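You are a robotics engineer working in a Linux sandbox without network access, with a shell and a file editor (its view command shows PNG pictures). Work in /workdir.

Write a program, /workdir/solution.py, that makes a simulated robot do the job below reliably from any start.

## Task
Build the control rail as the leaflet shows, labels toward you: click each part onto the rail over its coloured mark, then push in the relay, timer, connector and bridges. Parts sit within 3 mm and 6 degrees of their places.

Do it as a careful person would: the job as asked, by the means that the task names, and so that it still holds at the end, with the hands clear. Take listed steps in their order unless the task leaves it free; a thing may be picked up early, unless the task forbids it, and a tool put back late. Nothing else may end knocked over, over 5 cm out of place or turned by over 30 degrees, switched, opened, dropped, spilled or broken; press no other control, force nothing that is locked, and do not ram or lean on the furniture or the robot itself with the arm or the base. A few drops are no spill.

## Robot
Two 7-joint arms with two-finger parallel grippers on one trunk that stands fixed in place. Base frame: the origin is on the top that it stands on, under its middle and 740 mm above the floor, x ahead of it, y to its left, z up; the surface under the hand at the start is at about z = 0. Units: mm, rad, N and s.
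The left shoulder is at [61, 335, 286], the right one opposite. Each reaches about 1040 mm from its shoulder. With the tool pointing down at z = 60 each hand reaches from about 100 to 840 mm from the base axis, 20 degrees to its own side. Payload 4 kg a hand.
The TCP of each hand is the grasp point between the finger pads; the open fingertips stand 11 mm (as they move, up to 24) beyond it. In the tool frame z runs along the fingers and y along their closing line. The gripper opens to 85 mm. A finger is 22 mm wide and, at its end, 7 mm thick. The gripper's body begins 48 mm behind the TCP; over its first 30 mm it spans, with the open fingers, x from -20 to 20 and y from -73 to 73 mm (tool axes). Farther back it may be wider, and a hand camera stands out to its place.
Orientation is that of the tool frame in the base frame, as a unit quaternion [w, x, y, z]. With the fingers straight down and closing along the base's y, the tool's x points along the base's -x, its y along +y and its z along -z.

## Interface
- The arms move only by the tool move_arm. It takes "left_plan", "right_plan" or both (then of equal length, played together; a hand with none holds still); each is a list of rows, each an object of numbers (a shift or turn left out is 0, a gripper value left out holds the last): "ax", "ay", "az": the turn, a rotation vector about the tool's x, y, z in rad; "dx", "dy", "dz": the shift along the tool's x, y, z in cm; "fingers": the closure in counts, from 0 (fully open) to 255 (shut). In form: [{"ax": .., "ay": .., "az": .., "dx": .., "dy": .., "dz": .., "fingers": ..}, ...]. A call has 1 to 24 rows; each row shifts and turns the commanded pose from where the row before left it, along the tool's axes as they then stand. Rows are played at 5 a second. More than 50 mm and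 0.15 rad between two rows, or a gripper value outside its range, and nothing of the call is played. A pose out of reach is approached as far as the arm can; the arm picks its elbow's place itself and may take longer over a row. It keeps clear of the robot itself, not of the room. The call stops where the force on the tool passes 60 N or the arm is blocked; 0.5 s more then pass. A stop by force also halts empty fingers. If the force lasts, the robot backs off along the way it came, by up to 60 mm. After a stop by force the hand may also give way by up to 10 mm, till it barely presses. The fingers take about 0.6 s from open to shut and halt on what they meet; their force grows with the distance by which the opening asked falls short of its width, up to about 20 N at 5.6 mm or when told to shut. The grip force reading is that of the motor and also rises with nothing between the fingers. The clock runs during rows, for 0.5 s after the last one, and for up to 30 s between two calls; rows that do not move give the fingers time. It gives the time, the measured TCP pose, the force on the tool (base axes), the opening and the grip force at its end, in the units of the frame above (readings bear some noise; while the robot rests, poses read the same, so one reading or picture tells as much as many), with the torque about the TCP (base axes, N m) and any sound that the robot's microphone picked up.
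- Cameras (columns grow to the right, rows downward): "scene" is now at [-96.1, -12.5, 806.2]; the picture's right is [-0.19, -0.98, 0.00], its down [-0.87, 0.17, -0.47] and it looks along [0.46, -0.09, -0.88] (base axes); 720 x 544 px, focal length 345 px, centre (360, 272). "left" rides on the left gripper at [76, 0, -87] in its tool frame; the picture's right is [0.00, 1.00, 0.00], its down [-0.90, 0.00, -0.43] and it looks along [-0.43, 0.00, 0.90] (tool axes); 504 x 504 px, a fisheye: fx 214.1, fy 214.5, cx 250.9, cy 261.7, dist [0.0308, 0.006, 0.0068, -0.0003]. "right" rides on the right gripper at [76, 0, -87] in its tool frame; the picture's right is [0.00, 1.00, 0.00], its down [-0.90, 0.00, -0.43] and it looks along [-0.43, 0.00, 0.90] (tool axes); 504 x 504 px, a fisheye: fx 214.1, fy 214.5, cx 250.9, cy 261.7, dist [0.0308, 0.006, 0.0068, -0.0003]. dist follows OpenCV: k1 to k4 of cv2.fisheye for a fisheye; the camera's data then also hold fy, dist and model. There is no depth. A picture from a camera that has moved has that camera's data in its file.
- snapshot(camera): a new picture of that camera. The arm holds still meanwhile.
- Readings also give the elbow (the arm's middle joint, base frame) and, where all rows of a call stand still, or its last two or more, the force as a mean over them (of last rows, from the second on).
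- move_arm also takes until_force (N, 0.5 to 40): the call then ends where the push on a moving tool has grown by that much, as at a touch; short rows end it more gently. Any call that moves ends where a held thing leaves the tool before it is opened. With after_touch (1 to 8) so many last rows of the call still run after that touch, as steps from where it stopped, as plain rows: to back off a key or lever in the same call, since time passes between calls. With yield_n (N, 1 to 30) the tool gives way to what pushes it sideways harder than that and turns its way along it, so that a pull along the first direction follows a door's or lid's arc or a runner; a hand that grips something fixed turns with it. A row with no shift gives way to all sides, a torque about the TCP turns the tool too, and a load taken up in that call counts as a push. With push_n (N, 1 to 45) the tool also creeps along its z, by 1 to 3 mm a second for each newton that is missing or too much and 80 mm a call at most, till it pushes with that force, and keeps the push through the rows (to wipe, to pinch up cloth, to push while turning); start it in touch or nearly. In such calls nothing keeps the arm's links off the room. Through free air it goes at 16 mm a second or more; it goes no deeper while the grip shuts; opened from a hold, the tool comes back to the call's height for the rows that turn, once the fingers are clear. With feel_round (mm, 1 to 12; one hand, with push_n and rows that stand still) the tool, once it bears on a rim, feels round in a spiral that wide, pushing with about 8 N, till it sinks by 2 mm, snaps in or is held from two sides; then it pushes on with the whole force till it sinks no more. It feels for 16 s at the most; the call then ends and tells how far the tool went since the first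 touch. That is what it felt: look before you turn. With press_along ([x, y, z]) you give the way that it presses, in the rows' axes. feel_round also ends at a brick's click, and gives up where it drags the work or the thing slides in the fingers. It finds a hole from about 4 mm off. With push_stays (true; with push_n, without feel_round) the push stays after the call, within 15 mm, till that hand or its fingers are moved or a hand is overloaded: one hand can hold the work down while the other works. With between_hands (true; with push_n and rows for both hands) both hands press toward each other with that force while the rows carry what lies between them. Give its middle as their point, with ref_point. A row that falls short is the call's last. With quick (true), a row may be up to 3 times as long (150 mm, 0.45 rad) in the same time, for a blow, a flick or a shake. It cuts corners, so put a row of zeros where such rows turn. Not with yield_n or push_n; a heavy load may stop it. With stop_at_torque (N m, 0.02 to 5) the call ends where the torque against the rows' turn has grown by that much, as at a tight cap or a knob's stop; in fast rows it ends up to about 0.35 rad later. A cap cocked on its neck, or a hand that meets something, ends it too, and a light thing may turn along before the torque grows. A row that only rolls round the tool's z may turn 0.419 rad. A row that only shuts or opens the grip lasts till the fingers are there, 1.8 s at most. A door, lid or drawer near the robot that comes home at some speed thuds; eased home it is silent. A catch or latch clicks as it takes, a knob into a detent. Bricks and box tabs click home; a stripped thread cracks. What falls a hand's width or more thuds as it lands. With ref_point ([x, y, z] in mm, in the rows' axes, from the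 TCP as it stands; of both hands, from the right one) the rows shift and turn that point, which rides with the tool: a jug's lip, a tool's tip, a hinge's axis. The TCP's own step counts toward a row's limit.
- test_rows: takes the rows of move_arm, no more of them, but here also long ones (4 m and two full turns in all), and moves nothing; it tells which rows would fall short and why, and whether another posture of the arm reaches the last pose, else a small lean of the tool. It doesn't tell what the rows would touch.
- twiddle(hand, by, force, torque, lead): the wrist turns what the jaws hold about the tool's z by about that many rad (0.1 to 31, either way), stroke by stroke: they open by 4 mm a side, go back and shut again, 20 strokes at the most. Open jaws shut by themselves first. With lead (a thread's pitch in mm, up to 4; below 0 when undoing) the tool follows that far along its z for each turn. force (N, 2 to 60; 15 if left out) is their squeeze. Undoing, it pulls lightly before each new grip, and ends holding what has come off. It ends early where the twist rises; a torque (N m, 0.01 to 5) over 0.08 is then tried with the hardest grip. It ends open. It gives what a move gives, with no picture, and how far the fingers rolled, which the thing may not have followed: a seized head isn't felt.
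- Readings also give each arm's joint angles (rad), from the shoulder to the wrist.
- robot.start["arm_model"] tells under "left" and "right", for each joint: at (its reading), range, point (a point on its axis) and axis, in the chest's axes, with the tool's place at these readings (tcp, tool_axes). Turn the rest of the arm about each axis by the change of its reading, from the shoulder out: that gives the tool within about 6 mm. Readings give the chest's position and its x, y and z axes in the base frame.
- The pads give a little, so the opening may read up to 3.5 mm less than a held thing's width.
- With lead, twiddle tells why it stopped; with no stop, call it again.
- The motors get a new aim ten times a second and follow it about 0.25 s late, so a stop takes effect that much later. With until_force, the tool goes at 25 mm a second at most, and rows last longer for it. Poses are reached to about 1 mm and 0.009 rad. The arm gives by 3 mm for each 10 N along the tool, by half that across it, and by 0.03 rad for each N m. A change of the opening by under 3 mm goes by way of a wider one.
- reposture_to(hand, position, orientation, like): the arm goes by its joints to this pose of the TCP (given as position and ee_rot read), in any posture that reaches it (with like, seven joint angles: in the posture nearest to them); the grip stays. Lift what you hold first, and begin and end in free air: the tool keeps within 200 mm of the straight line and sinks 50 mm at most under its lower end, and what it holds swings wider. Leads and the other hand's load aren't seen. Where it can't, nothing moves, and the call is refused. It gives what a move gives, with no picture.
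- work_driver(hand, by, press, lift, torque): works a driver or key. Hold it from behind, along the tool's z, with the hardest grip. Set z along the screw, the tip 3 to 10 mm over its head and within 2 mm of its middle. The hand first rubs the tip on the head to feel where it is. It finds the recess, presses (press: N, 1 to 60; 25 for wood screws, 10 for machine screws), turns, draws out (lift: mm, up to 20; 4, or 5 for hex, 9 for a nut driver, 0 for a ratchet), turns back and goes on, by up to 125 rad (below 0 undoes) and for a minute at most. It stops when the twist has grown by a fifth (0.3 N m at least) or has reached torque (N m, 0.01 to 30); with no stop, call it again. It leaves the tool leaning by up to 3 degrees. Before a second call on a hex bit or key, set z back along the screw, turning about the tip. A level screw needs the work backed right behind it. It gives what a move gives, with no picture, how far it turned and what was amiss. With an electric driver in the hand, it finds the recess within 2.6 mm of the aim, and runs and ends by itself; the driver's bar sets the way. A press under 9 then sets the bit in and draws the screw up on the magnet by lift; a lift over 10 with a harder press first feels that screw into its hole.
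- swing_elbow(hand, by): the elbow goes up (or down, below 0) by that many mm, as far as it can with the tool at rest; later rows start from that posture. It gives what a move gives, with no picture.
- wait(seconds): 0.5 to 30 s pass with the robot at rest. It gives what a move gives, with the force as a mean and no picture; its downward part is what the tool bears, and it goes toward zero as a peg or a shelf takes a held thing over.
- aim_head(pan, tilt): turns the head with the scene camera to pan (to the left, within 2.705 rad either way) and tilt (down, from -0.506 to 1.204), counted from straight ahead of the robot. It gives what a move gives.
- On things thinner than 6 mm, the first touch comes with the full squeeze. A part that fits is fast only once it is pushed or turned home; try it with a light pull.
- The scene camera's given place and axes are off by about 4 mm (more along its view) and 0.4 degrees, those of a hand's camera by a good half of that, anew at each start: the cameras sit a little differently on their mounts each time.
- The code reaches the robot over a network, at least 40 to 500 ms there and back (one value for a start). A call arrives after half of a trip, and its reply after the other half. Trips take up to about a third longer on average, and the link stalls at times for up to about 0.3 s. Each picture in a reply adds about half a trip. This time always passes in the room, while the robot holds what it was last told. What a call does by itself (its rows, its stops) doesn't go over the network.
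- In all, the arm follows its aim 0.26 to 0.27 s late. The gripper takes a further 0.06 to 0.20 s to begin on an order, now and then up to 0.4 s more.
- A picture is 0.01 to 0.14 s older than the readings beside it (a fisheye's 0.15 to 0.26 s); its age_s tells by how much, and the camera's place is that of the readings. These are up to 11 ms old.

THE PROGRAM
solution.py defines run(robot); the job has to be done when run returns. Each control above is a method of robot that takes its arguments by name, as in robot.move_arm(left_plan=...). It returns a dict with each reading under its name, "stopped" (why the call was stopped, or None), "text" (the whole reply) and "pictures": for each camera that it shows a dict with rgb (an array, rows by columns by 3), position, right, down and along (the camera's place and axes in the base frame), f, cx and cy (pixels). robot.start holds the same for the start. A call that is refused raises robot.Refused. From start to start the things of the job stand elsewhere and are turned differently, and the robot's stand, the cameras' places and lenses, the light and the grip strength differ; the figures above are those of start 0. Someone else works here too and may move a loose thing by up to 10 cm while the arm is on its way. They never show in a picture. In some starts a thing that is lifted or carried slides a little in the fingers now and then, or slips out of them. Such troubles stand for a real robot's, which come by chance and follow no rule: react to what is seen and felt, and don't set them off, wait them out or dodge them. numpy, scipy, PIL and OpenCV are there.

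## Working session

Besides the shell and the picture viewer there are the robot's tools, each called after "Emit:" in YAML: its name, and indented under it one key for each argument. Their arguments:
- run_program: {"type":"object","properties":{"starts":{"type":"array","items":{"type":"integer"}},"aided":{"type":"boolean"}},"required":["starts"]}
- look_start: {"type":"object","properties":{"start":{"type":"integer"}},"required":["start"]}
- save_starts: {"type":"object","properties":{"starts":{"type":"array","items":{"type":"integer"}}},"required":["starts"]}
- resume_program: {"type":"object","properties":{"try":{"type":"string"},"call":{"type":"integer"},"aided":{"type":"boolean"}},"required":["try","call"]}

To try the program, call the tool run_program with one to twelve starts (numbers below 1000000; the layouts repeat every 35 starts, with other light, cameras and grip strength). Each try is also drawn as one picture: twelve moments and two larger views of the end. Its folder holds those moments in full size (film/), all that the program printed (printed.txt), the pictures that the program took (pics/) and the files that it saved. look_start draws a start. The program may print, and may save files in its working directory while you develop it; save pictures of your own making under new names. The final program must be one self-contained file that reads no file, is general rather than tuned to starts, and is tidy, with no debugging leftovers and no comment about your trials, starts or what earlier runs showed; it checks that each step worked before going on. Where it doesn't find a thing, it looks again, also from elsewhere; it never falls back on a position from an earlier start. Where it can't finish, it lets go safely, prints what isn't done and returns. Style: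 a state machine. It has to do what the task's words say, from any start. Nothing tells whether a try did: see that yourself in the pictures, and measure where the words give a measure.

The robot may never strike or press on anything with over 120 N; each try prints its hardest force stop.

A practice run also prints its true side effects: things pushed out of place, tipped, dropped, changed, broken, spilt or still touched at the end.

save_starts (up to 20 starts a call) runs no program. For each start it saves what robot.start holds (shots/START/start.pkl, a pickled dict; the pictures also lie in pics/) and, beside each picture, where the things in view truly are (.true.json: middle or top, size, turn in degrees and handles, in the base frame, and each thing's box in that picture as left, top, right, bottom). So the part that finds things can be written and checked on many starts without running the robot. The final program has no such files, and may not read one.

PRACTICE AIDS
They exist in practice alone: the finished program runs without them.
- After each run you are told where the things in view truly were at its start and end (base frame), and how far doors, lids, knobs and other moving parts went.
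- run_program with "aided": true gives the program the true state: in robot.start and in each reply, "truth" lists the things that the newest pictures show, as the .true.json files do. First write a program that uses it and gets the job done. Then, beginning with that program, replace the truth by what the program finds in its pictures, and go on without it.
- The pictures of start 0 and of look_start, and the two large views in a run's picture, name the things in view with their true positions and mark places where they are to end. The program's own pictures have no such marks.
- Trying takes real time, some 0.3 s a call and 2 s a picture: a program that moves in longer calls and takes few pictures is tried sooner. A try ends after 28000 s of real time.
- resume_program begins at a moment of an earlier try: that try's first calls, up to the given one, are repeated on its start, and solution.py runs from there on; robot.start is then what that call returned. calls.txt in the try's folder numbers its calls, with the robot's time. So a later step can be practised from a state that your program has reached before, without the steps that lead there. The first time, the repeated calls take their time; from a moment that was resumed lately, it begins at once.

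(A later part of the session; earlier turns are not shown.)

```bash
cd /workdir && diff -r bak_src_0815 src | head -250
```

```text
diff -r bak_src_0815/h_motion.py src/h_motion.py
6a7
> SPARE = 4.      # by so much, at least, the spheres of the columns and the mast are too large
diff -r bak_src_0815/i_plan.py src/i_plan.py
6a7
> DRAG = 50.        # how far a part that cannot be gripped is drawn into the open
270a272,301
> 
>     def ways_to_drag(self, part, obstacles):
>         """The level shifts by which a part can slide and stay on the table, those into most room first."""
>         skin = placed(raised(part.pose, 2), part.shape.skin)
> 
>         def room(points, enough):
>             return gap_to(points, np.zeros(len(points)), obstacles, enough)
> 
>         ways = [way for way in DRAG * rot('z', np.arange(0, 360, 20))[:, :, 0]
>                 if length((self.bench.cells - part.middle - way)[..., :2]).min() < 5
>                 and all(room(skin + share * way, 0) > room(skin, 0) - 1 for share in (.1, .25, .5, .75, 1))]
>         return sorted(ways, key=lambda way: -room(part.middle + way + UP * np.array([[15], [30]]), 90))
> 
>     def picks_to_drag(self, part):
>         """Picks in which the shut fingertips press on a part's top. Their reach is that of the drag's end."""
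>         obstacles = [Balls(thing.centres, thing.radii - SPARE) if isinstance(thing, Balls) else thing
>                      for thing in self.obstacles(part.middle, part)]
>         skin, hand = placed(part.pose, part.shape.skin), hand_balls(0)
>         top = skin[skin[:, 2] > skin[:, 2].max() - 1.5]
>         turns = [rot('z', yaw) @ rot('x', 180 + lean) for yaw in range(0, 360, 20) for lean in (0, 35, -35, 50, -50)]
>         for (rank, way), R in itertools.product(enumerate(self.ways_to_drag(part, obstacles)), turns):
>             tip = R @ (0, -7.5 * np.sign(R[2, 1].round(3)), tip_reach(0))
>             tools = np.array([pose(point - tip, R) for point in top])
>             room = np.min([clearances(pose(share * way) @ tools, hand, obstacles) for share in (0, .3, .6, 1)], 0)
>             costs = np.where(room > 1, 4 / np.maximum(room, 1) + length(top - top.mean(0)) / 8 + abs(R[2, 1]), np.inf)
>             T, cost = tools[costs.argmin()], costs.min() + .3 * rank
>             for arm in self.rig.arms if cost < np.inf else ():
>                 reach = self.reach(arm, pose(way + 6 * UP) @ T, 0, None, empty=True)
>                 if reach and arm.follow(reach.joints, T) is not None:
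>                     yield Pick(part, arm, Grip(inv(part.pose) @ T, 0, 0, 0, cost), reach, 'drag', 1, cost + reach.cost)
diff -r bak_src_0815/k_job.py src/k_job.py
164c164,165
<         self.pick = next(filter(None, picks), None)
---
>         drags = (pick for part in parts for pick in self.planner.picks_to_drag(part))
>         self.pick = next(filter(None, picks), None) or min(drags, key=lambda pick: pick.cost, default=None)
187c188,205
<         return self.grasp
---
>         return self.drag if self.pick.purpose == 'drag' else self.grasp
> 
>     def drag(self):
>         """Draws a part that cannot be gripped where it lies into the open, under the shut fingertips."""
>         rig, arm, part, end = self.rig, self.arm, self.pick.part, self.pick.reach.tool
>         T = part.pose @ self.pick.grip.tool
>         way = (end - T)[:3, 3] * (1, 1, 0)
>         self.lost_at = part.middle + way / 2
>         rig.grip(arm, 0)
>         rig.glide(arm, pose(way + 6 * UP) @ T, until_force=6)
>         rig.creep(arm, raised(T, 5), 16, step=3, until_force=4)
>         rig.settle(arm, raised(T, 5), .9)
>         if not rig.shift(arm, -12 * UP, step=.6, until_force=2.5)['stopped']:
>             raise Setback(f'the fingertips did not meet the {part.kind.name}')
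>         rig.shift(arm, -2 * UP)
>         rig.shift(arm, way, step=3, until_force=15)
>         rig.withdraw(arm)
>         return self.search
```

```bash
cd /workdir && wc src/* && cat src/h_motion.py
```

```text
   223   1075   8109 src/a_geometry.py
   133   1115   7306 src/b_parts.py
    51    333   2153 src/c_gripper.py
   131    849   6991 src/d_view.py
   156   1178   9118 src/e_search.py
   126    882   6840 src/f_room.py
   287   1994  16316 src/g_bench.py
   377   2341  18626 src/h_motion.py
   326   2674  20307 src/i_plan.py
   102    684   5718 src/j_look.py
   449   2479  22183 src/k_job.py
  2361  15604 123667 total


# -------------------------------------------------------------------------------------- motion

UPPER_ARM, FOREARM, HAND = 420.8, 314.4, 309.5
CRUISE = 99.    # the height at which the lowest point of a hand or its load travels
SPARE = 4.      # by so much, at least, the spheres of the columns and the mast are too large
STIFFNESS = np.array([6.7, 6.7, 2.3])    # of an upright tool, in N for each mm
FOLDS = [(.45, 1.55), (.05, 1.95), (-.2, 1.8), (-.45, 1.9)]    # of shoulder and elbow, to pass things by
WRIST_TO_TOOL = np.diag([-1., -1., 1.])


class Setback(Exception):
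    """A step did not go as planned."""


class Refusal(Setback):
    """The robot would not carry out a call."""


def chain_of_balls(a, b, radius, step=25.):
    return Balls(np.linspace(a, b, 1 + math.ceil(np.linalg.norm(np.subtract(b, a)) / step)), radius)


MAST = [Thing(Shape([box((-130, 80), 58, 40, 112)], step=0)),
        Balls([(0, 0, z) for z in (0, 15, 30)], 53.), chain_of_balls((-15, 0, 110), (-150, 0, 760), 32.),
        Balls([(-115, 0, 810)], 95.)]
BEHIND_MAST = Thing(Shape([box((-900, -100), 30, 0, 1200)], step=0))    # no arm is to reach round the mast


def gap_to(centres, radii, obstacles, enough):
    """Least distance between a set of spheres and the obstacles, capped at enough."""
    middle = (centres.min(0) + centres.max(0)) / 2
    extent = (length(centres - middle) + radii).max()
    least = enough
    for obstacle in obstacles:
        if obstacle.distance(middle[None])[0] - extent < least:
            least = min(least, float((obstacle.distance(centres) - radii).min()))
    return least


def zyz(M):
    return np.stack([np.arctan2(M[:, 1, 2], M[:, 0, 2]), np.arccos(np.clip(M[:, 2, 2], -1, 1)),
                     np.arctan2(M[:, 2, 1], -M[:, 2, 0])], 1)


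class Arm:
    """One arm's readings, kinematics and body."""

    def __init__(self, rig, name):
        self.rig, self.name = rig, name
        left = name == 'left'
        self.shoulder = np.array([60., 330. if left else -330., 285.7])
        self.signs = np.array([-1, 1, 1, 1, 1, 1, 1] if left else [1, 1, -1, 1, -1, 1, -1])
        self.limits = np.array(rig.robot.start['arm_model'][name]['range'])
        self.column = chain_of_balls(self.shoulder * (1, 1, 0), self.shoulder, 51., 18.)
        self.mount = np.eye(4)    # how the camera sits off its given place
        self.load = None          # the held part, with its pose in the tool frame
        self.seen = None          # the same part as the hand's camera first showed it
        self.width = 0.           # its width between the pads

    def read(self, key):
        return np.array(self.rig.reading[f'{self.name}_{key}'], float)

    @property
    def tool(self):
        return pose(self.read('position'), Rotation.from_quat(np.roll(self.read('ee_rot'), -1)).as_matrix())

    @property
    def joints(self):
        return self.read('joint angles')

    @property
    def gap(self):
        return float(np.clip(self.read('finger_gap'), 0, 85))

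    @property
    def held(self):
        """The held part in the base frame."""
        return Part(self.load.kind, self.tool @ self.load.pose)

    def links(self, joints):
        """Elbows, wrists and tool poses for rows of joint angles."""
        a = np.degrees(np.atleast_2d(joints) * self.signs).T
        upper = rot('z', a[0]) @ rot('y', a[1]) @ rot('z', a[2])
        fore = upper @ rot('y', a[3])
        T = np.tile(np.eye(4), (len(upper), 1, 1))
        T[:, :3, :3] = fore @ rot('z', a[4]) @ rot('y', a[5]) @ rot('z', a[6]) @ WRIST_TO_TOOL
        elbow = self.shoulder + UPPER_ARM * upper[:, :, 2]
        wrist = elbow + FOREARM * fore[:, :, 2]
        T[:, :3, 3] = wrist + HAND * T[:, :3, 2]
        return elbow, wrist, T

    def postures(self, T):
        """All joint angles that put the tool at T, and how awkward each of them is."""
        wrist = T[:3, 3] - HAND * T[:3, 2]
        span = float(length(wrist - self.shoulder))
        if not 240 < span < 722:
            return np.zeros((0, 7)), np.zeros(0)
        axis = (wrist - self.shoulder) / span
        along = (UPPER_ARM ** 2 - FOREARM ** 2 + span ** 2) / (2 * span)
        top = unit(UP - axis * axis[2])
        swing = np.radians(np.arange(-72., 73, 4) + 1e-3)[:, None]
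        elbow = self.shoulder + along * axis + math.sqrt(UPPER_ARM ** 2 - along ** 2) * (
            top * np.cos(swing) + np.cross(axis, top) * np.sin(swing))
        upper, fore = unit(elbow - self.shoulder), unit(wrist - elbow)
        hinge = unit(np.cross(upper, fore))
        first = zyz(np.stack([np.cross(hinge, upper), hinge, upper], 2))
        last = zyz(np.stack([np.cross(hinge, fore), hinge, fore], 1) @ T[:3, :3] @ WRIST_TO_TOOL)
        bend = np.arccos((upper * fore).sum(1))[:, None]
        both = [[angles, angles * (1, -1, 1) + (np.pi, 0, np.pi)] for angles in (first, last)]
        q = np.concatenate([np.hstack([a, bend, b]) for a, b in itertools.product(*both)]) * self.signs
        q = (q + np.pi) % (2 * np.pi) - np.pi
        room = np.minimum(q - self.limits[:, 0], self.limits[:, 1] - q).min(1)
        cost = (np.tile(abs(swing[:, 0]), 4) + .5 * abs(q[:, 2]) + .25 * q[:, 4] ** 2 + 5 * np.maximum(0, .35 - room)
                + 3 * np.maximum(0, .35 - abs(q[:, 5])) + .8 * (q[:, 5] < 0) + np.maximum(0, abs(q[:, 0]) - 1.8))
        keep = room > .07
        return q[keep], cost[keep]

    def follow(self, joints, T):
        """The posture that reaches a near pose T from the given one, or None."""
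        q, _ = self.postures(T)
        change = abs(q - joints).max(1, initial=0)
        return q[change.argmin()] if len(q) and change.min() < .9 else None

    def limb(self, joints):
        """Spheres round the links down to the gripper, for rows of joint angles."""
        elbow, wrist, T = self.links(joints)
        chains = [np.linspace(self.shoulder + 0 * elbow, elbow, 10)[1:], np.linspace(elbow, wrist, 9)[1:],
                  np.linspace(wrist, T[:, :3, 3] - 150 * T[:, :3, 2], 6)[1:]]
        return np.concatenate(chains).transpose(1, 0, 2), np.repeat([56., 52., 47.], [9, 8, 5]), T

    def body(self, joints=None):
        """The whole arm above its column, roughly, as an obstacle."""
        centres, radii, T = self.limb(self.joints if joints is None else joints)
        hand = placed(T[0], [(0, 35, -55), (0, -35, -55), (0, 0, -5), (0, 0, -105), (68, 0, -110), (55, 0, -155)])
        return Balls(np.concatenate([centres[0], hand]), np.r_[radii, 44, 44, 54, 48, 32, 48])

    def hand(self):
        return hand_balls(self.gap, self.load)

    def stops(self, goal, effort, random):
        """The present posture, the goal, and postures by which a route between them may lead."""
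        start, hand = self.joints, self.hand()
        line, lift = np.linspace(start, goal, 5), np.array([0, -1, 0, -1 / 3, 0, 1, 0])
        stops = [q + share * lift for q in line for share in (.06, .15, .3)]
        stops += [np.array([q[0], q2, 0, q4, 0, np.pi - q2 - q4, q[6]]) for q in line for q2, q4 in FOLDS]
        stops += list(start + random.random((effort, 1)) * (goal - start) + random.normal(.2 * lift, .35, (effort, 7)))
        for q, T in list(zip(stops, self.links(stops)[2]))[2::2] if self.load else ():
            stops += [self.follow(q, raised(T, CRUISE + 25 - hand.bottom(T)))]
        stops = np.clip([q for q in stops if q is not None], self.limits[:, 0] + .1, self.limits[:, 1] - .1)
        return np.array([start, goal, *stops])

    def peril(self, stops):
        """For the way between each two postures, how badly a load would fall: from high up or beside the trunk."""
        ways = np.linspace(stops[:, None], stops, 4)
        x, _, z = self.links(ways.reshape(-1, 7))[2][:, :3, 3].T
        return (np.maximum(z - 160, 0) / 40 + np.maximum(140 - x, 0) / 50).reshape(ways.shape[:3]).mean(0)

    def clearance(self, joints, hand, obstacles, floor=None, enough=40.):
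        """Least distance from the obstacles, and from the level floor, over rows of joint angles."""
        limbs, radii, tools = self.limb(joints)
        hands = hand.centres @ tools[:, :3, :3].transpose(0, 2, 1) + tools[:, None, :3, 3]
        least = enough if floor is None else min(enough, float((hands[..., 2] - hand.radii).min() - floor))
        least = gap_to(limbs.reshape(-1, 3), np.tile(radii, len(limbs)), obstacles, least)
        least = gap_to(limbs[:, -7:].reshape(-1, 3), np.tile(radii[-7:], len(limbs)), [self.column], least)
        for i in range(0, len(hands), 4):
            some = hands[i:i + 4]
            least = gap_to(some.reshape(-1, 3), np.tile(hand.radii, len(some)), [self.column] + obstacles, least)
        return least


def way_out(T):
    """The most upward direction in the plane of the pads."""
    return unit(UP - T[:3, 1] * T[2, 1])


def sweep(a, b):
    return np.linspace(a, b, 2 + int(abs(b - a).max() / .07))


class Rig:
    """The robot's two arms, moved clear of each other and of the room."""

    def __init__(self, robot):
        self.robot, self.reading = robot, robot.start
        self.arms = [Arm(self, 'left'), Arm(self, 'right')]
        self.room = []                # walls and other tall things
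        self.snaps = self.pops = 0    # how often a latch was heard to take, and to let go

    def other(self, arm):
        return self.arms[arm is self.arms[0]]

    def fixtures(self, arm):
        return self.room + MAST + [BEHIND_MAST, self.other(arm).column]

    def call(self, control, **arguments):
        try:
            self.reading = getattr(self.robot, control)(**arguments)
        except self.robot.Refused as refusal:
            raise Refusal(f'{control} was refused: {refusal}')
        heard = ' '.join(line for line in self.reading['text'].splitlines() if line.startswith('heard'))
        self.snaps += heard.count('snap') + heard.count('click')
        self.pops += heard.count('pop')
        return self.reading

    def look(self, arm):
        picture = self.robot.snapshot(camera=arm.name)['pictures'][arm.name]
        bodies = MAST + [a.column for a in self.arms] + [self.other(arm).body()]
        return View(picture, arm.mount, arm.tool, arm.gap, bodies)

    def head_view(self, reply):
        """The head camera's view in a reply, in which the arms hide what is behind them."""
        return View(reply['pictures']['scene'], bodies=[body for arm in self.arms for body in (arm.column, arm.body())])

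    def best_posture(self, arm, T, hand, margin=10.):
        """A good posture for the pose T that is clear of the fixtures, and its cost; or None."""
        q, cost = arm.postures(T)
        fixtures = self.fixtures(arm)
        if not len(q) or gap_to(placed(T, hand.centres), hand.radii, fixtures + [arm.column], margin) < margin:
            return None
        change = abs(q - arm.joints)
        cost = cost + .12 * change.max(1) + .6 * change[:, 2:6].max(1) * bool(arm.load)
        for i in np.argsort(cost)[[0, *range(1, min(len(q), 36), 3)]]:
            centres, radii, _ = arm.limb(q[i])
            if gap_to(centres[0], radii, fixtures, margin + 8) >= margin + 8:
                return q[i], cost[i]
        return None

    def route(self, arm, goal, obstacles, shunned=(), effort=16):
        """Postures that lead to the goal by straight lines in the joints, not first to a shunned one; or None."""
        hand, floor = arm.hand(), CRUISE - 15
        need = min([15.] + [arm.clearance(q, hand, obstacles, floor) - 3 for q in (arm.joints, goal)])
        stops, passable = arm.stops(goal, effort, np.random.default_rng(len(shunned))), set()

        def clear(postures):
            return arm.clearance(postures, hand, obstacles, floor, need) >= need

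        cost = (abs(stops[:, None] - stops).max(2) + .5) * (1 + arm.peril(stops) if arm.load else 1)
        for q in shunned:
            cost[0, abs(stops - q).max(1) < .2] = np.inf
        while True:
            before, way = dijkstra(cost, indices=0, return_predecessors=True)[1], [1]
            if before[1] < 0:
                return None
            while way[0]:
                way.insert(0, before[way[0]])
            for a, b in set(zip(way, way[1:])) - passable:
                path = sweep(stops[a], stops[b])
                if not clear(stops[b]):
                    cost[:, b] = np.inf
                elif not (clear(path[::4]) and clear(path)):
                    cost[a, b] = cost[b, a] = np.inf
                else:
                    passable.add((a, b))
                    continue
                break
            else:
                return list(stops[way])

    def make_way(self, arm, postures):
        """Folds the other arm away if it stands near any of these postures."""
        other = self.other(arm)

        def distance(joints):
            return gap_to(*swept, [other.body(joints)], 200.)

        bodies = [arm.body(q) for q in postures]
        swept = np.concatenate([b.centres for b in bodies]), np.concatenate([b.radii for b in bodies])
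        if distance(other.joints) > 45:
            return
        roll, turn = other.joints[6], other.joints[0]
        parks = [np.array([q1, q2, 0, q4, 0, np.pi - q2 - q4, roll])
                 for q1 in np.arange(-2.8, 2.9, .4) for q2, q4 in ((-.2, 2.05), (.15, 1.75))]
        obstacles = self.fixtures(other)
        parks = [q for q in parks if other.clearance(q, other.hand(), obstacles) > 20]
        parks.sort(key=lambda q: 2 * abs(q[0] - turn) + abs(q[0]) + 5 * (q[0] > 1.3) - min(distance(q), 130) / 12)
        for park in parks[:8]:
            if distance(park) > 20 and self.go(other, park, obstacles + [arm.body()]):
                return

    def swing(self, arm, a, b, T=None):
        """Moves an arm from one posture to another, in pieces that are straight enough for the robot."""
        path = arm.links(sweep(a, b))[2][:, :3, 3]
        stray = length(path - np.linspace(path[0], path[-1], len(path))).max()
        sag = min(path[0, 2], path[-1, 2]) - path[:, 2].min()
        pieces = 1 + int(math.sqrt(max(stray / 130, sag / 25)))
        for i, q in enumerate(np.linspace(a, b, pieces + 1)[1:], 1):
            target = T if T is not None and i == pieces else arm.links(q)[2][0]
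            reply = self.call('reposture_to', hand=arm.name, position=target[:3, 3].tolist(), like=q.tolist(),
                              orientation=np.roll(Rotation.from_matrix(target[:3, :3]).as_quat(), 1).tolist())
            if reply['stopped']:
                raise Setback(f'the {arm.name} arm was stopped: {reply["stopped"]}')

    def go(self, arm, goal, obstacles, T=None):
        """Takes an arm to a posture, by another route where the robot refuses one. Tells whether it got there."""
        shunned = []
        while len(shunned) < 5:
            way = self.route(arm, goal, obstacles, shunned) or self.route(arm, goal, obstacles, shunned, 120)
            if not way:
                break
            try:
                for a, b in zip(way, way[1:]):
                    self.swing(arm, a, b, T if b is way[-1] else None)
                return True
            except Refusal:
                shunned.append(b)
        return False

    def travel(self, arm, T, joints=None, beside=False):
        """Takes the tool to T through free air. With beside, the other arm stays where it is."""
        if joints is None:
            found = self.best_posture(arm, T, arm.hand())
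            if not found:
                raise Setback(f'the {arm.name} arm cannot reach {T[:3, 3].round()}')
            joints = found[0]
        fixtures = self.fixtures(arm)
        if not beside:
            way = self.route(arm, joints, fixtures) or [arm.joints, joints]
            self.make_way(arm, [q for a, b in zip(way, way[1:]) for q in sweep(a, b)[::2]] + [joints])
        if not self.go(arm, joints, fixtures + [self.other(arm).body()], T):
            raise Setback(f'the {arm.name} arm finds no way to {T[:3, 3].round()}')

    def shift(self, arm, move, turn=np.zeros(3), step=30., rest=0, gap=None, **options):
        """Moves the tool in a straight line by a shift and a rotation vector (rad), both in base axes."""
        R = arm.tool[:3, :3]
        n = max(1, math.ceil(length(np.asarray(move, float)) / step), math.ceil(length(turn) / .12))
        twist = R.T @ turn / n
        rows = []
        for _ in range(n):
            rows.append(dict(zip(('dx', 'dy', 'dz', 'ax', 'ay', 'az'), np.r_[R.T @ move / n / 10, twist].tolist())))
            R = R @ Rotation.from_rotvec(twist).as_matrix()
        if gap is not None:
            rows[0]['fingers'] = closure(gap)
        rows += [{'dz': 0.}] * rest
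        for i in range(0, len(rows), 24):
            reply = self.call('move_arm', **{f'{arm.name}_plan': rows[i:i + 24]}, **options)
            if reply['stopped']:
                break
        return reply

    def glide(self, arm, T, **options):
        """Moves the tool in a straight line to T."""
        reply = self.shift(arm, *offset(arm.tool, T), **options)
        if reply['stopped'] or length((T - arm.tool)[:3, 3]) > 8:
            cause = reply['stopped'] or 'it fell short'
            raise Setback(f'the {arm.name} hand did not get to {T[:3, 3].round()}: {cause}')

    def creep(self, arm, T, stride, **options):
        """Glides to T in several calls, each of which makes up for the error of the one before."""
        back = (arm.tool - T)[:3, 3]
        for share in np.linspace(1, 0, 1 + math.ceil(length(back) / stride))[1:]:
            self.glide(arm, pose(back * share) @ T, **options)

    def settle(self, arm, T, tolerance):
        """Corrects the tool's pose in small steps."""
        for gain in (.75, .55, .45):
            move, turn = offset(arm.tool, T)
            if length(move) < tolerance and length(turn) < .015 * tolerance:
                break
            self.shift(arm, gain * move, gain * turn)

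    def withdraw(self, arm):
        """Takes a hand up to where it can travel."""
        for step, most in ((7, 22), (20, 150), (20, 150)):
            lack, way = CRUISE - arm.hand().bottom(arm.tool), way_out(arm.tool)
            if lack > 4:
                reply = self.shift(arm, way * min(lack / way[2], most), step=step, rest=most > 22)
                if reply['stopped']:
                    raise Setback(f'the {arm.name} hand was stopped on its way up: {reply["stopped"]}')

    def grip(self, arm, gap):
        return self.call('move_arm', **{f'{arm.name}_plan': [{'fingers': closure(gap)}]})

    def rest(self, arm):
        """Lets the arm come to rest, as it has to for a picture."""
        return self.shift(arm, np.zeros(3))
```

```bash
cd /workdir && cat src/k_job.py
```

```text
# ---------------------------------------------------------------------------- the state machine

HAND_ROOM = Shape([box(44, 96, -SEAT, 60)], step=0)    # what has to be free round a part's place
SNUG = .5    # a socket, which its latch does not centre, is aimed so much toward its neighbour
RAIL_TRIES = [(0, 0), (-1.2, 0), (1.2, 0), (0, 1.5), (0, -1.5)]    # aims along and across the rail
PLUG_TRIES = [(0, 0), (1.5, 0), (-1.5, 0), (0, 1.4), (0, -1.4), (3, 0), (-3, 0)]


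def slip(a, b):
    """How far two poses of a held part differ across the hand camera's line of sight."""
    faces = a.shape.middle + np.r_[np.eye(3), -np.eye(3)] * a.shape.size / 2
    return abs((placed(a.pose, faces) - placed(b.pose, faces)) @ unit(np.cross((0, 1, 0), a.middle - CAMERA))).max()


class Job:
    """Each state is a method that returns the next one. A Setback leads to the state recover."""

    def __init__(self, robot):
        self.rig = Rig(robot)
        self.bench = self.lookout = self.planner = None
        self.views, self.surveys = [], 0    # of the bench as it was found
        self.pick = self.arm = None     # the plan in progress and the arm at work
        self.lost_at = None             # where the bench is not as it was known
        self.found = []                 # the parts that the last search turned up
        self.snagged = None             # the held part that last touched down too early
        self.reseats = 0
        self.plans = self.setbacks = self.searches = 0    # within the present step

    def run(self):
        state = self.find_room
        while state:
            try:
                state = state()
            except Setback as setback:
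                print(f'Setback: {setback}.')
                state = self.recover

    @property
    def step(self):
        return min(set(range(len(KIT) + 1)) - {part.step for part in self.bench.fitted})

    @property
    def goal(self):
        """The pose that the present step's part is to have."""
        board, fitted, step = self.bench.board.pose, self.bench.fitted, self.step
        if step >= len(ON_RAIL):
            _, hosts, seat = PLUGS[step - len(ON_RAIL)]
            return board @ pose(np.mean([local(board, fitted[i].pose[:3, 3]) for i in hosts], 0) + seat)
        return board @ pose((MARKS[step], 0, SEAT))

    @property
    def unlatched(self):
        """Whether fewer latches hold, going by the sounds, than parts with a latch are fitted."""
        return self.rig.snaps - self.rig.pops < sum(part.kind not in BRIDGES for part in self.bench.fitted)

    def check_load(self, arm):
        if abs(arm.gap - arm.width) > 3:
            raise Setback(f'the {arm.load.kind.name} has slipped from the grip')

    def check_grip(self, arm, view):
        """Makes sure that a held part sits in the hand as it should, and has not slid since it was first seen there."""
        self.check_load(arm)
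        seen, first = self.lookout.find_load(arm, view), arm.seen
        leeway = (2.1 if first else 3.2) * (1 + self.setbacks / 5)
        if slip(seen, first or arm.load) > leeway or first and seen.support * leeway < first.support:
            raise Setback(f'the {seen.kind.name} has slid in the hand')
        arm.seen = first or seen

    def check_board(self, view, held=()):
        if not self.bench.follow_board([view], held):
            self.lost_at = self.bench.board.middle
            raise Setback('the board is not where it was')

    # ----- getting to know the bench

    def find_room(self):
        for aim in (None, (0, 1.1), (.35, 1.), (-.35, 1.2)):
            if aim:
                self.rig.call('aim_head', pan=aim[0], tilt=aim[1])
            view = self.rig.head_view(self.rig.robot.snapshot(camera='scene') if aim else self.rig.robot.start)
            board = find_board(view)
            if board is not None:
                board, _ = fit(BOARD, board, [view])
                table = find_table(view, board)
                self.bench = Bench(table, Thing(BOARD, board), [], find_leaflet(view, board, table))
                self.rig.room = self.bench.tall
                self.lookout, self.planner = Lookout(self.rig, self.bench), Planner(self.rig, self.bench)
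                return self.calibrate
        print('The board was not found.')
        return self.let_go

    def calibrate(self):
        for arm in self.rig.arms:
            views = next(filter(None, (self.lookout.calibrate(arm, twist) for twist in (0, 20, -20, 40))), None)
            if not views:
                print(f'The {arm.name} camera could not be matched with the board.')
                return self.let_go
            self.views += views
        return self.survey

    def survey(self):
        """Looks over the whole table for the trays, from other places where that fails, and then for the parts."""
        bench, views = self.bench, self.views
        views += self.lookout.scan(bench.board.middle, 600, 195. - 20 * self.surveys, shift=27. * self.surveys)
        self.surveys += 1
        rough = [pose(middle, bench.board.pose[:3, :3]) for middle in dark_squares(views, bench.cells, bench.tall[1:])]
        bench.trays = fit_trays(rough, views)
        if not bench.trays and self.surveys < 3:
            return self.survey
        if not bench.trays:
            print('The trays were not found.')
            return self.let_go
        bench.find_parts([bench.balance(view) for view in views],
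                         [(bench.spots, VIVID, False), (bench.spots, KINDS, False), (bench.pockets, KINDS, False),
                          (bench.faint_spots, KINDS, False)])
        return self.plan

    def search(self):
        """Looks for the step's part: where it was lost, where something like it was seen, then everywhere."""
        bench, kind = self.bench, KIT[self.step]
        leads = [lead for lead in bench.leads if lead.kind is kind]
        if self.lost_at is not None:
            views, self.lost_at = self.lookout.scan(self.lost_at, 170, 170., 3), None
        elif leads:
            lead = max(leads, key=lambda part: part.score)
            bench.leads.remove(lead)
            views = self.lookout.scan(lead.middle, 45, 125., 3)
        elif self.searches < 3:
            self.searches += 1
            bench.refuted = bench.refuted if self.searches < 3 else []
            views = self.lookout.scan(bench.board.middle, 750, 215. - 25 * self.searches, shift=27. * self.searches)
        else:
            print(f'The {kind.name} was not found.')
            return self.let_go
        bench.review(views)
        known = list(bench.loose)
        bench.find_parts(views, [(bench.spots, KINDS, False), (bench.spots, [kind], True),
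                                 (bench.pockets, [kind], False), (bench.faint_spots, [kind], False),
                                 (bench.tops, [kind], False), (bench.tops, [kind], True)])
        self.found = [part for part in bench.loose if part not in known]
        return self.plan

    # ----- fetching a part

    def plan(self):
        """Chooses the next pick: of a part on the step's place, of the step's part, or of one that hems it in."""
        if self.unlatched and self.reseats < 4:
            return self.reseat
        self.plans += 1
        if self.step == len(KIT) or self.plans > 30:
            return self.let_go
        kind, goal, loose = KIT[self.step], self.goal, self.bench.loose
        parts = [part for part in loose if part.kind is kind]
        if not parts or kind in self.bench.missing() and not self.searches:
            return self.search
        in_the_way = [part for part in loose if Thing(HAND_ROOM, goal).distance(part.corners).min() < 0]
        crowd = [other for other in loose if any(0 < length(other.middle - part.middle) < 90 for part in parts)]
        urgent = [part for part in parts if part in in_the_way] or [part for part in parts if part in self.found]
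        strays = [part for part in in_the_way if part not in parts]
        choices = [(strays, True), (urgent, False), (parts, False), (crowd, True)]
        picks = (self.planner.pick(some, goal, aside) for some, aside in choices)
        drags = (pick for part in parts for pick in self.planner.picks_to_drag(part))
        self.pick = next(filter(None, picks), None) or min(drags, key=lambda pick: pick.cost, default=None)
        if not self.pick:
            self.lost_at = parts[self.setbacks % len(parts)].middle
            raise Setback(f'there is no way to pick up the {kind.name}')
        self.arm = self.pick.arm
        return self.approach

    def approach(self):
        """Goes over the part and makes sure that it is still there."""
        arm, part, reach = self.arm, self.pick.part, self.pick.reach
        self.planner.failed.append((arm, reach.tool))
        if arm.gap < 80:
            self.rig.grip(arm, 85)
        self.rig.travel(arm, reach.hover, reach.joints)
        self.rig.rest(arm)
        before = part.corners
        if not self.bench.confirm(part, [self.lookout.look(arm)]) and self.bench.refute(part) != 3:
            self.bench.loose.remove(part)
            self.lost_at = part.middle
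            raise Setback(f'the {part.kind.name} is not where it was')
        if length(part.corners - before).max() > 5:
            self.planner.failed.pop()
            return self.plan
        return self.drag if self.pick.purpose == 'drag' else self.grasp

    def drag(self):
        """Draws a part that cannot be gripped where it lies into the open, under the shut fingertips."""
        rig, arm, part, end = self.rig, self.arm, self.pick.part, self.pick.reach.tool
        T = part.pose @ self.pick.grip.tool
        way = (end - T)[:3, 3] * (1, 1, 0)
        self.lost_at = part.middle + way / 2
        rig.grip(arm, 0)
        rig.glide(arm, pose(way + 6 * UP) @ T, until_force=6)
        rig.creep(arm, raised(T, 5), 16, step=3, until_force=4)
        rig.settle(arm, raised(T, 5), .9)
        if not rig.shift(arm, -12 * UP, step=.6, until_force=2.5)['stopped']:
            raise Setback(f'the fingertips did not meet the {part.kind.name}')
        rig.shift(arm, -2 * UP)
        rig.shift(arm, way, step=3, until_force=15)
        rig.withdraw(arm)
        return self.search

    def grasp(self):
        rig, arm, part, grip = self.rig, self.arm, self.pick.part, self.pick.grip
        T = part.pose @ grip.tool
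        way = way_out(T)
        tips = placed(T, [(x, 0, tip_reach(grip.opening)) for x in (-11, 11)])
        clear = pose(way * ((part.corners @ way).max() - (tips @ way).min() + 7)) @ T
        self.lost_at = part.middle
        rig.glide(arm, clear, gap=grip.opening, until_force=8)
        rig.settle(arm, clear, 1.5)
        rig.creep(arm, pose(way * 3) @ T, 16, step=3, until_force=6)
        rig.glide(arm, T)
        rig.settle(arm, T, .9)
        rig.grip(arm, 0)
        least = max(grip.width - 7, 2) if self.pick.purpose == 'set_down' else grip.width - 4
        if not least < arm.gap < grip.span + 3:
            if self.bench.refute(part) > 1:
                self.bench.loose.remove(part)
            raise Setback(f'the fingers closed to {arm.gap:.0f} mm on the {part.kind.name}')
        self.bench.loose.remove(part)
        arm.load, arm.width, arm.seen = squeezed(Part(part.kind, inv(arm.tool) @ part.pose)), arm.gap, None
        self.lost_at = None
        if self.pick.purpose != 'set_down':
            self.check_grip(arm, self.lookout.look(arm))
        rig.withdraw(arm)
        self.check_load(arm)
        self.planner.failed.pop()
        return getattr(self, self.pick.purpose)

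    def set_down(self):
        """Stands the held part on a free spot, from where it can be picked up better.

        A part that touches down too early at one spot has met something; at two, it hangs low in the grip."""
        rig, arm = self.rig, self.arm
        reach = self.planner.setting_down(arm, arm.load, arm.width, self.goal)
        if not reach:
            raise Setback(f'there is no way to set the {arm.load.kind.name} down')
        self.planner.failed.append((arm, reach.tool))
        rig.travel(arm, reach.hover, reach.joints)
        self.check_load(arm)
        if not rig.shift(arm, *offset(arm.tool, raised(reach.tool, 13)), until_force=5)['stopped']:
            rig.shift(arm, -24 * UP, step=1.2, until_force=2.5)
        self.check_load(arm)
        if (arm.tool - reach.tool)[2, 3] > 20 and arm.load is not self.snagged:
            self.lost_at, self.snagged = reach.tool[:3, 3], arm.load
            raise Setback(f'something is in the way of the {arm.load.kind.name}')
        self.planner.failed.pop()
        self.planner.used.append(reach.tool[:3, 3])
        self.bench.loose.append(settled(arm.held))
        rig.grip(arm, arm.width + 12)
        arm.load = None
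        rig.withdraw(arm)
        return self.plan if self.lost_at is None else self.search

    def hand_over(self):
        """Passes a bridge to the other hand, which takes it by its flat faces."""
        rig, giver, taker = self.rig, self.arm, self.rig.other(self.arm)
        meeting = self.planner.meeting(giver, giver.load, giver.width)
        if not meeting:
            raise Setback('there is no place to hand the bridge over')
        offer, take = meeting
        self.planner.failed.append((giver, offer.tool))
        rig.travel(giver, offer.tool, offer.joints)
        rig.grip(taker, 26)
        rig.travel(taker, take.hover, take.joints, beside=True)
        self.check_grip(giver, self.lookout.look(giver))
        T = giver.tool @ inv(offer.tool) @ take.tool
        rig.glide(taker, T @ pose((0, 0, -18)), until_force=6)
        rig.creep(taker, T @ pose((0, 0, -2)), 9, step=3, until_force=4)
        rig.glide(taker, T)
        rig.settle(taker, T, .8)
        rig.grip(taker, 0)
        if not 6 < taker.gap < 11:
            raise Setback('the other hand missed the bridge')
        load = squeezed(Part(giver.load.kind, inv(taker.tool) @ giver.held.pose))
        rig.grip(giver, giver.width + 16)
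        giver.load, taker.load, taker.width, taker.seen, self.arm = None, load, taker.gap, None, taker
        rig.glide(giver, giver.tool @ pose((0, 0, -25)), step=8)
        rig.glide(giver, giver.tool @ pose((0, 0, -70)))
        self.check_grip(taker, self.lookout.look(taker))
        taker.load = Part(load.kind, pose((taker.seen.middle - load.middle) * (1, 0, 1)) @ load.pose)
        self.planner.failed.pop()
        return self.carry

    # ----- fitting a part

    def sight(self):
        """Looks at the held part and the board. Gives the tool pose that seats the part."""
        arm = self.arm
        view = self.lookout.look(arm)
        self.check_grip(arm, view)
        self.check_board(view, [arm.held])
        return min((self.goal @ twin @ inv(arm.load.pose) for twin in arm.load.kind.twins),
                   key=lambda T: angle_of(inv(arm.tool) @ T))

    def carry(self):
        """Takes the held part over its place."""
        arm = self.arm
        reach = self.planner.mounting(arm, arm.load, arm.width, self.goal)
        if not reach:
            raise Setback(f'the {arm.load.kind.name} cannot be fitted with this grip')
        self.planner.failed.append((arm, reach.tool))
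        self.rig.travel(arm, reach.hover, reach.joints)
        self.rig.rest(arm)
        self.check_load(arm)
        self.planner.failed.pop()
        T = self.sight()
        if length((T - reach.tool)[:3, 3]) > 4 or angle_of(inv(T) @ reach.tool) > 4:
            raise Setback('the board has moved')
        self.rig.creep(arm, self.lead_in(4, 18) @ T, 26, until_force=6)
        self.rig.rest(arm)
        return self.insert

    def lead_in(self, gap, height):
        """The shift from a part's place to above it; on the rail, with a gap to its neighbour."""
        return pose(self.bench.board.pose[:3, 0] * gap * (self.step < len(ON_RAIL)) + UP * height)

    def insert(self):
        """Presses the part home; where it sticks, tries again a little to the side."""
        arm, T = self.arm, self.sight()
        for x, y in RAIL_TRIES if self.step < len(ON_RAIL) else PLUG_TRIES:
            snug = SNUG * (arm.load.kind in SOCKETS)
            aim = pose(self.bench.board.pose[:3, :2] @ (x - snug, y)) @ T
            self.rig.glide(arm, self.lead_in(1.2 + snug, 14) @ aim)
            if self.press(aim):
                return self.release
            self.rig.shift(arm, UP * (14 - (arm.tool - T)[2, 3]), step=5, rest=1)
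            self.check_grip(arm, self.lookout.look(arm))
        raise Setback(f'the {arm.load.kind.name} does not go in')

    def press(self, T):
        """Lowers the tool onto T in small steps, giving way to what pushes it aside. Tells whether the part is home."""
        rig, arm = self.rig, self.arm
        rig.shift(arm, np.zeros(3), rest=3)
        free, snaps, force = arm.read('force'), rig.snaps, np.zeros(3)
        for _ in range(30):
            move, turn = offset(arm.tool, T)
            error, drag, touching = length(move[:2]), length(force[:2]), force[2] > 2 or rig.snaps > snaps
            if drag > 3:
                aside = force * (1 - 1.5 / drag) / STIFFNESS
            else:
                aside = move * min(.7, .9 / error) if error > .6 and drag < 1.8 and not touching else np.zeros(3)
            rig.shift(arm, (*aside[:2], -2), turn * (0 if touching else .6), rest=2)
            self.check_load(arm)
            force, height = arm.read('force') - free, (arm.tool - T)[2, 3]
            if height < -6 or force[2] > (13 if height > 7 else 7 if rig.snaps > snaps and height < 1.5 else 20):
                break
        rig.shift(arm, force / STIFFNESS * (.6, .6, .9))
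        return rig.snaps > snaps or arm.load.kind in BRIDGES and height < 4

    def release(self):
        arm, part = self.arm, Part(self.arm.load.kind, self.goal)
        self.rig.grip(arm, arm.width + 6)
        part.step, arm.load = self.step, None
        self.bench.fitted.append(part)
        self.rig.withdraw(arm)
        self.rig.grip(arm, 85)
        return self.verify

    def verify(self):
        """Measures where a socket sits, and makes sure that the bridges, which do not click, are in their holes."""
        bench, part = self.bench, self.bench.fitted[-1]
        view = self.lookout.look(self.arm)
        self.check_board(view)
        T, support = fit(part.shape, part.pose, [view], bench.fitted[:-1], reach=(3, 2))
        shift = local(part.pose, T[:3, 3])
        seen = support > .3 and length(shift) < 3.5
        if seen and part.kind in SOCKETS:
            part.pose = part.pose @ pose(shift * (.7, 0, 0))
        for bridge in [other for other in bench.fitted if other.kind in BRIDGES]:
            if colour_match(bridge.kind, bridge.pose, [view]) < -.1 or bridge is part and not seen:
                bench.fitted.remove(bridge)
                self.lost_at = bridge.middle
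                raise Setback(f'the {bridge.kind.name} is not in its holes')
        self.plans = self.setbacks = self.searches = 0
        self.planner.failed, self.planner.used, bench.refuted = [], [], []
        return self.plan

    def reseat(self):
        """Presses on the fitted parts, the last one first, until every latch that let go has taken again."""
        rig, along = self.rig, self.bench.board.pose[:3, 0]
        self.reseats += 1
        for part in self.bench.fitted[::-1]:
            arm, reach = self.unlatched and self.planner.pressing(part) or (None, None)
            if arm:
                rig.grip(arm, 0)
                rig.travel(arm, reach.hover, reach.joints)
                rig.creep(arm, raised(reach.tool, 8), 26, until_force=6)
                rig.shift(arm, -20 * UP, step=1.2, until_force=15)
                for way in (1, -2, 1) * (self.reseats > 1):
                    rig.shift(arm, along * way)
                rig.withdraw(arm)
                rig.grip(arm, 85)
        return self.plan

    # ----- setbacks and the end

    def recover(self):
        """Frees the hands. A part that is still held is set down, to be gripped anew."""
        rig = self.rig
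        self.setbacks += 1
        if self.bench is None or self.setbacks > 18:
            return self.let_go
        for arm in rig.arms:
            if arm.load:
                rig.grip(arm, 0)
                arm.width = arm.gap
                if arm.gap < 1.5:
                    self.lost_at, arm.load = arm.tool[:3, 3], None
            if not arm.load and arm.read('grip_force') > 5:
                rig.grip(arm, arm.gap + 12)
        for arm in rig.arms:
            if not arm.load and length((arm.tool - rig.other(arm).tool)[:3, 3]) < 90:
                rig.shift(arm, -70 * arm.tool[:3, 2], step=12)
            rig.withdraw(arm)
        self.arm = next((arm for arm in rig.arms if arm.load), None)
        return self.set_down if self.arm else self.plan if self.lost_at is None else self.search

    def let_go(self):
        """Lowers what is still held onto whatever is below it, and lifts the hands clear."""
        for arm in self.rig.arms:
            with contextlib.suppress(Setback):
                if arm.load:
                    self.rig.shift(arm, -UP * (arm.held.corners[:, 2].min() + 10), step=3, until_force=3)
                if arm.load or arm.read('grip_force') > 5:
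                    self.rig.grip(arm, arm.gap + 12)
                    arm.load = None
                self.rig.withdraw(arm)
                if arm.tool[2, 3] < 150:
                    self.rig.shift(arm, 50 * UP)
        return self.report

    def report(self):
        fitted = self.bench.fitted if self.bench else []
        left = Counter(kind.name for kind in KIT) - Counter(part.kind.name for part in fitted)
        faults = ['not fitted: ' + ', '.join(left.elements())] * bool(left)
        faults += [f'the {part.kind.name} is off its mark' for part, mark in zip(fitted, MARKS)
                   if abs(local(self.bench.board.pose, part.pose[:3, 3])[0] - mark) > 3]
        faults += ['a latch has let go'] * bool(fitted and self.unlatched)
        print('Not done: ' + '; '.join(faults) + '.' if faults else 'The control rail is built.')


def run(robot):
    Job(robot).run()
```

```bash
cd /workdir && cat dev/force_drag2.py dev/force_drag.py dev/mk.sh; tail -30 runs/051_start3532/log.txt; tail -20 runs/051_start3532/calls.txt
```

```text
# Test hook: pushes a red bridge against the left column, then lets the program get it out. Ends at the first grasp.
Job.step = property(lambda self: 16)
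Job.goal = property(lambda self: self.bench.board.pose @ pose((MARKS[4] + 6, 0, SEAT + 35)))
_plan2, HK = Job.plan, dict(n=1)
RADIUS = 50.
def reds():
    return [(t['centre'], t['yaw'], t.get('tilt')) for t in ST['truth'] or [] if t['name'] == 'red bridge']
def push_in(self):
    rig, planner = self.rig, self.planner
    axis = np.array([60., 330., 0.])
    part = min([p for p in self.bench.loose if p.kind is RED_BRIDGE], key=lambda p: length(p.middle - axis))
    for p in self.bench.loose:
        if p.kind is RED_BRIDGE and p is not part:
            self.bench.loose.remove(p); p.step = 17; self.bench.fitted.append(p)
    out = (part.middle - axis) * (1, 1, 0)
    way = out - unit(out) * RADIUS
    virtual = Part(part.kind, pose(-way) @ part.pose)
    self.bench.loose.remove(part)
    planner.ways_to_drag = lambda *a: [unit(way) * 50]
    pick = min(planner.picks_to_drag(virtual), key=lambda p: p.cost)
    del planner.ways_to_drag
    self.bench.loose.append(part)
    arm = pick.arm
    log('   PUSH', part.middle.round(), way.round(), arm.name)
    rig.travel(arm, pick.reach.hover, pick.reach.joints)
    rig.rest(arm)
    self.bench.confirm(part, [self.lookout.look(arm)])
    T = part.pose @ pick.grip.tool
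    rig.grip(arm, 0)
    rig.glide(arm, raised(T, 5), until_force=6)
    rig.settle(arm, raised(T, 5), .9)
    rig.shift(arm, -10 * UP, step=.6, until_force=2.5)
    rig.shift(arm, -way, step=3, until_force=15)
    self.lookout.look(arm)
    rig.shift(arm, 8 * UP, step=3)
    rig.withdraw(arm)
    self.lookout.look(arm)
    print('pushed to', reds())
    self.lost_at = virtual.middle
    return self.search
def plan(self):
    HK['n'] += 1
    if HK['n'] == 1:
        return push_in(self)
    if HK['n'] > 3:
        return self.let_go
    self.searches, self.pick = 3, None
    if HK['n'] == 2:
        self.planner.pick = lambda *a: None
    nxt = _plan2(self)
    self.planner.__dict__.pop('pick', None)
    p = self.pick
    print('plan', HK['n'], p and (p.purpose, p.arm.name, p.part.middle.round(1)), reds())
    if p and p.purpose != 'drag':
        return self.let_go
    return nxt
plan.__name__ = 'plan'
Job.plan = plan


# Test hook: pushes a red bridge against the left column, then lets the program get it out. Ends at the first grasp.
Job.step = property(lambda self: 16)
Job.goal = property(lambda self: self.bench.board.pose @ pose((MARKS[4] + 6, 0, SEAT + 35)))
_plan2, HK = Job.plan, dict(n=0)
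RADIUS = 50.
def reds():
    return [(t['centre'], t['yaw'], t.get('tilt')) for t in ST['truth'] or [] if t['name'] == 'red bridge']
def push_in(self):
    rig, planner = self.rig, self.planner
    axis = np.array([60., 330., 0.])
    part = min([p for p in self.bench.loose if p.kind is RED_BRIDGE], key=lambda p: length(p.middle - axis))
    for p in self.bench.loose:
        if p.kind is RED_BRIDGE and p is not part:
            self.bench.loose.remove(p); p.step = 17; self.bench.fitted.append(p)
    out = (part.middle - axis) * (1, 1, 0)
    way = out - unit(out) * RADIUS
    virtual = Part(part.kind, pose(-way) @ part.pose)
    self.bench.loose.remove(part)
    planner.ways_to_drag = lambda *a: [unit(way) * 50]
    pick = min(planner.picks_to_drag(virtual), key=lambda p: p.cost)
    del planner.ways_to_drag
    self.bench.loose.append(part)
    arm = pick.arm
    log('   PUSH', part.middle.round(), way.round(), arm.name)
    rig.travel(arm, pick.reach.hover, pick.reach.joints)
    rig.rest(arm)
    self.bench.confirm(part, [self.lookout.look(arm)])
    T = part.pose @ pick.grip.tool
    rig.grip(arm, 0)
    rig.glide(arm, raised(T, 5), until_force=6)
    rig.settle(arm, raised(T, 5), .9)
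    rig.shift(arm, -10 * UP, step=.6, until_force=2.5)
    rig.shift(arm, -way, step=3, until_force=15)
    self.lookout.look(arm)
    rig.shift(arm, 8 * UP, step=3)
    rig.withdraw(arm)
    self.lookout.look(arm)
    print('pushed to', reds())
    self.lost_at = virtual.middle
    return self.search
def plan(self):
    HK['n'] += 1
    if HK['n'] == 1:
        return push_in(self)
    if HK['n'] > 6:
        return self.let_go
    self.searches, self.pick = 3, None
    if HK['n'] == 2:
        self.planner.pick = lambda *a: None
    nxt = _plan2(self)
    self.planner.__dict__.pop('pick', None)
    p = self.pick
    print('plan', HK['n'], p and (p.purpose, p.arm.name, p.part.middle.round(1)), reds())
    if p and p.purpose != 'drag':
        return self.let_go
    return nxt
plan.__name__ = 'plan'
Job.plan = plan
#!/bin/bash
# mk.sh [dev|final] [resume file]
cd /workdir
if [ "$1" = final ]; then cat src/[a-y]_*.py > solution.py; else cat src/[a-y]_*.py dev/shim.py $EXTRA > solution.py; fi
if [ -n "$2" ]; then sed -i "s#^RESUME=None#RESUME='$2'#" solution.py; fi
python -c "import ast;ast.parse(open('/workdir/solution.py').read())" && python -m pyflakes solution.py 2>/dev/null
   179 381s move l 4x[-0.1 -0.0 -22.0]  [172.6 239.3  40.6] F [ 0.3  0.1 -0.8] g 0.2 29.2 
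   180 383s move l 8x[-0.3 -0.0 -124.8]  [257.1 197.8 122.1] F [-0.1 -0.2  0. ] g 0.2 28.9 
search red bridge cpu 7
   181 386s repo l   [420.  330.3 290.9] F [-0.1  0.7 -0.5] g 0.2 29.2 
   182 389s repo r   [203.7 220.  169.7] F [-0.1  0.3  0.9] g 85.3 0.1 
   183 390s move r 1x[0.0 0.0 0.0]  [203.9 219.9 170.2] F [-0.7 -0.6 -0.5] g 85.3 0.0 
   view 2 right
   185 392s move l 1x[0.0 0.0 0.0] f0  [420.  330.1 290.4] F [0.4 0.8 0.1] g 85.1 0.0 
   186 395s repo r   [ 139.  -126.6  302.1] F [-0.5 -0.1 -0.9] g 85.3 0.0 
   187 398s repo l   [178.  151.4 170.1] F [ 0.   0.3 -0.9] g 85.1 0.1 
   188 399s move l 1x[0.0 0.0 0.0]  [178.3 151.3 170.1] F [ 0.1 -1.   0.5] g 85.1 0.1 
   view 3 left
   190 403s repo l   [-142.7  275.2  169.4] F [ 0.   0.  -0.2] g 85.1 0.1 
   191 404s move l 1x[0.0 0.0 0.0]  [-142.4  274.7  169.5] F [-0.2  1.   0. ] g 85.1 0.0 
   view 4 left
   193 407s repo l   [ 48.9 133.9 234.4] F [-0.5 -0.3 -0.2] g 85.1 0.0 
   194 411s repo l   [278.9 322.6 210.4] F [-0.7  0.  -0.2] g 85.1 0.1 
   195 415s repo l   [ 54.  560.4 169.8] F [-0.5  0.5 -0.9] g 85.1 0.1 
   196 415s move l 1x[0.0 0.0 0.0]  [ 54.1 560.4 169.8] F [-0.5  0.3  0. ] g 85.1 0.0 
   view 5 left
   198 422s repo l   [269.3 415.9 169.5] F [ 1.1  0.6 -0.4] g 85.1 0.0 
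   199 428s repo l   [212.6 163.6 169.9] F [-0.7  0.4  0. ] g 85.1 0.0 
   200 429s move l 1x[0.0 0.0 0.0]  [212.8 163.6 169.9] F [-0.1  0.3  0.3] g 85.1 0.0 
   view 6 left
   202 435s repo l   [177.1 514.1 169.6] F [1.1 0.  0.3] g 85.1 0.0 
   203 435s move l 1x[0.0 0.0 0.0]  [177.3 514.  169.6] F [-0.2  0.6 -0.6] g 85.1 0.1 
   view 7 left
plan red bridge cpu 9
let_go red bridge cpu 10
report red bridge cpu 10
185 391.9 s move_arm
186 395.1 s reposture_to
187 398.4 s reposture_to
188 399.2 s move_arm
189 399.4 s snapshot
190 402.8 s reposture_to
191 403.6 s move_arm
192 403.8 s snapshot
193 407.1 s reposture_to
194 410.8 s reposture_to
195 414.6 s reposture_to
196 415.4 s move_arm
197 415.5 s snapshot
198 422.0 s reposture_to
199 428.3 s reposture_to
200 429.2 s move_arm
201 429.3 s snapshot
202 434.6 s reposture_to
203 435.4 s move_arm
204 435.6 s snapshot
```

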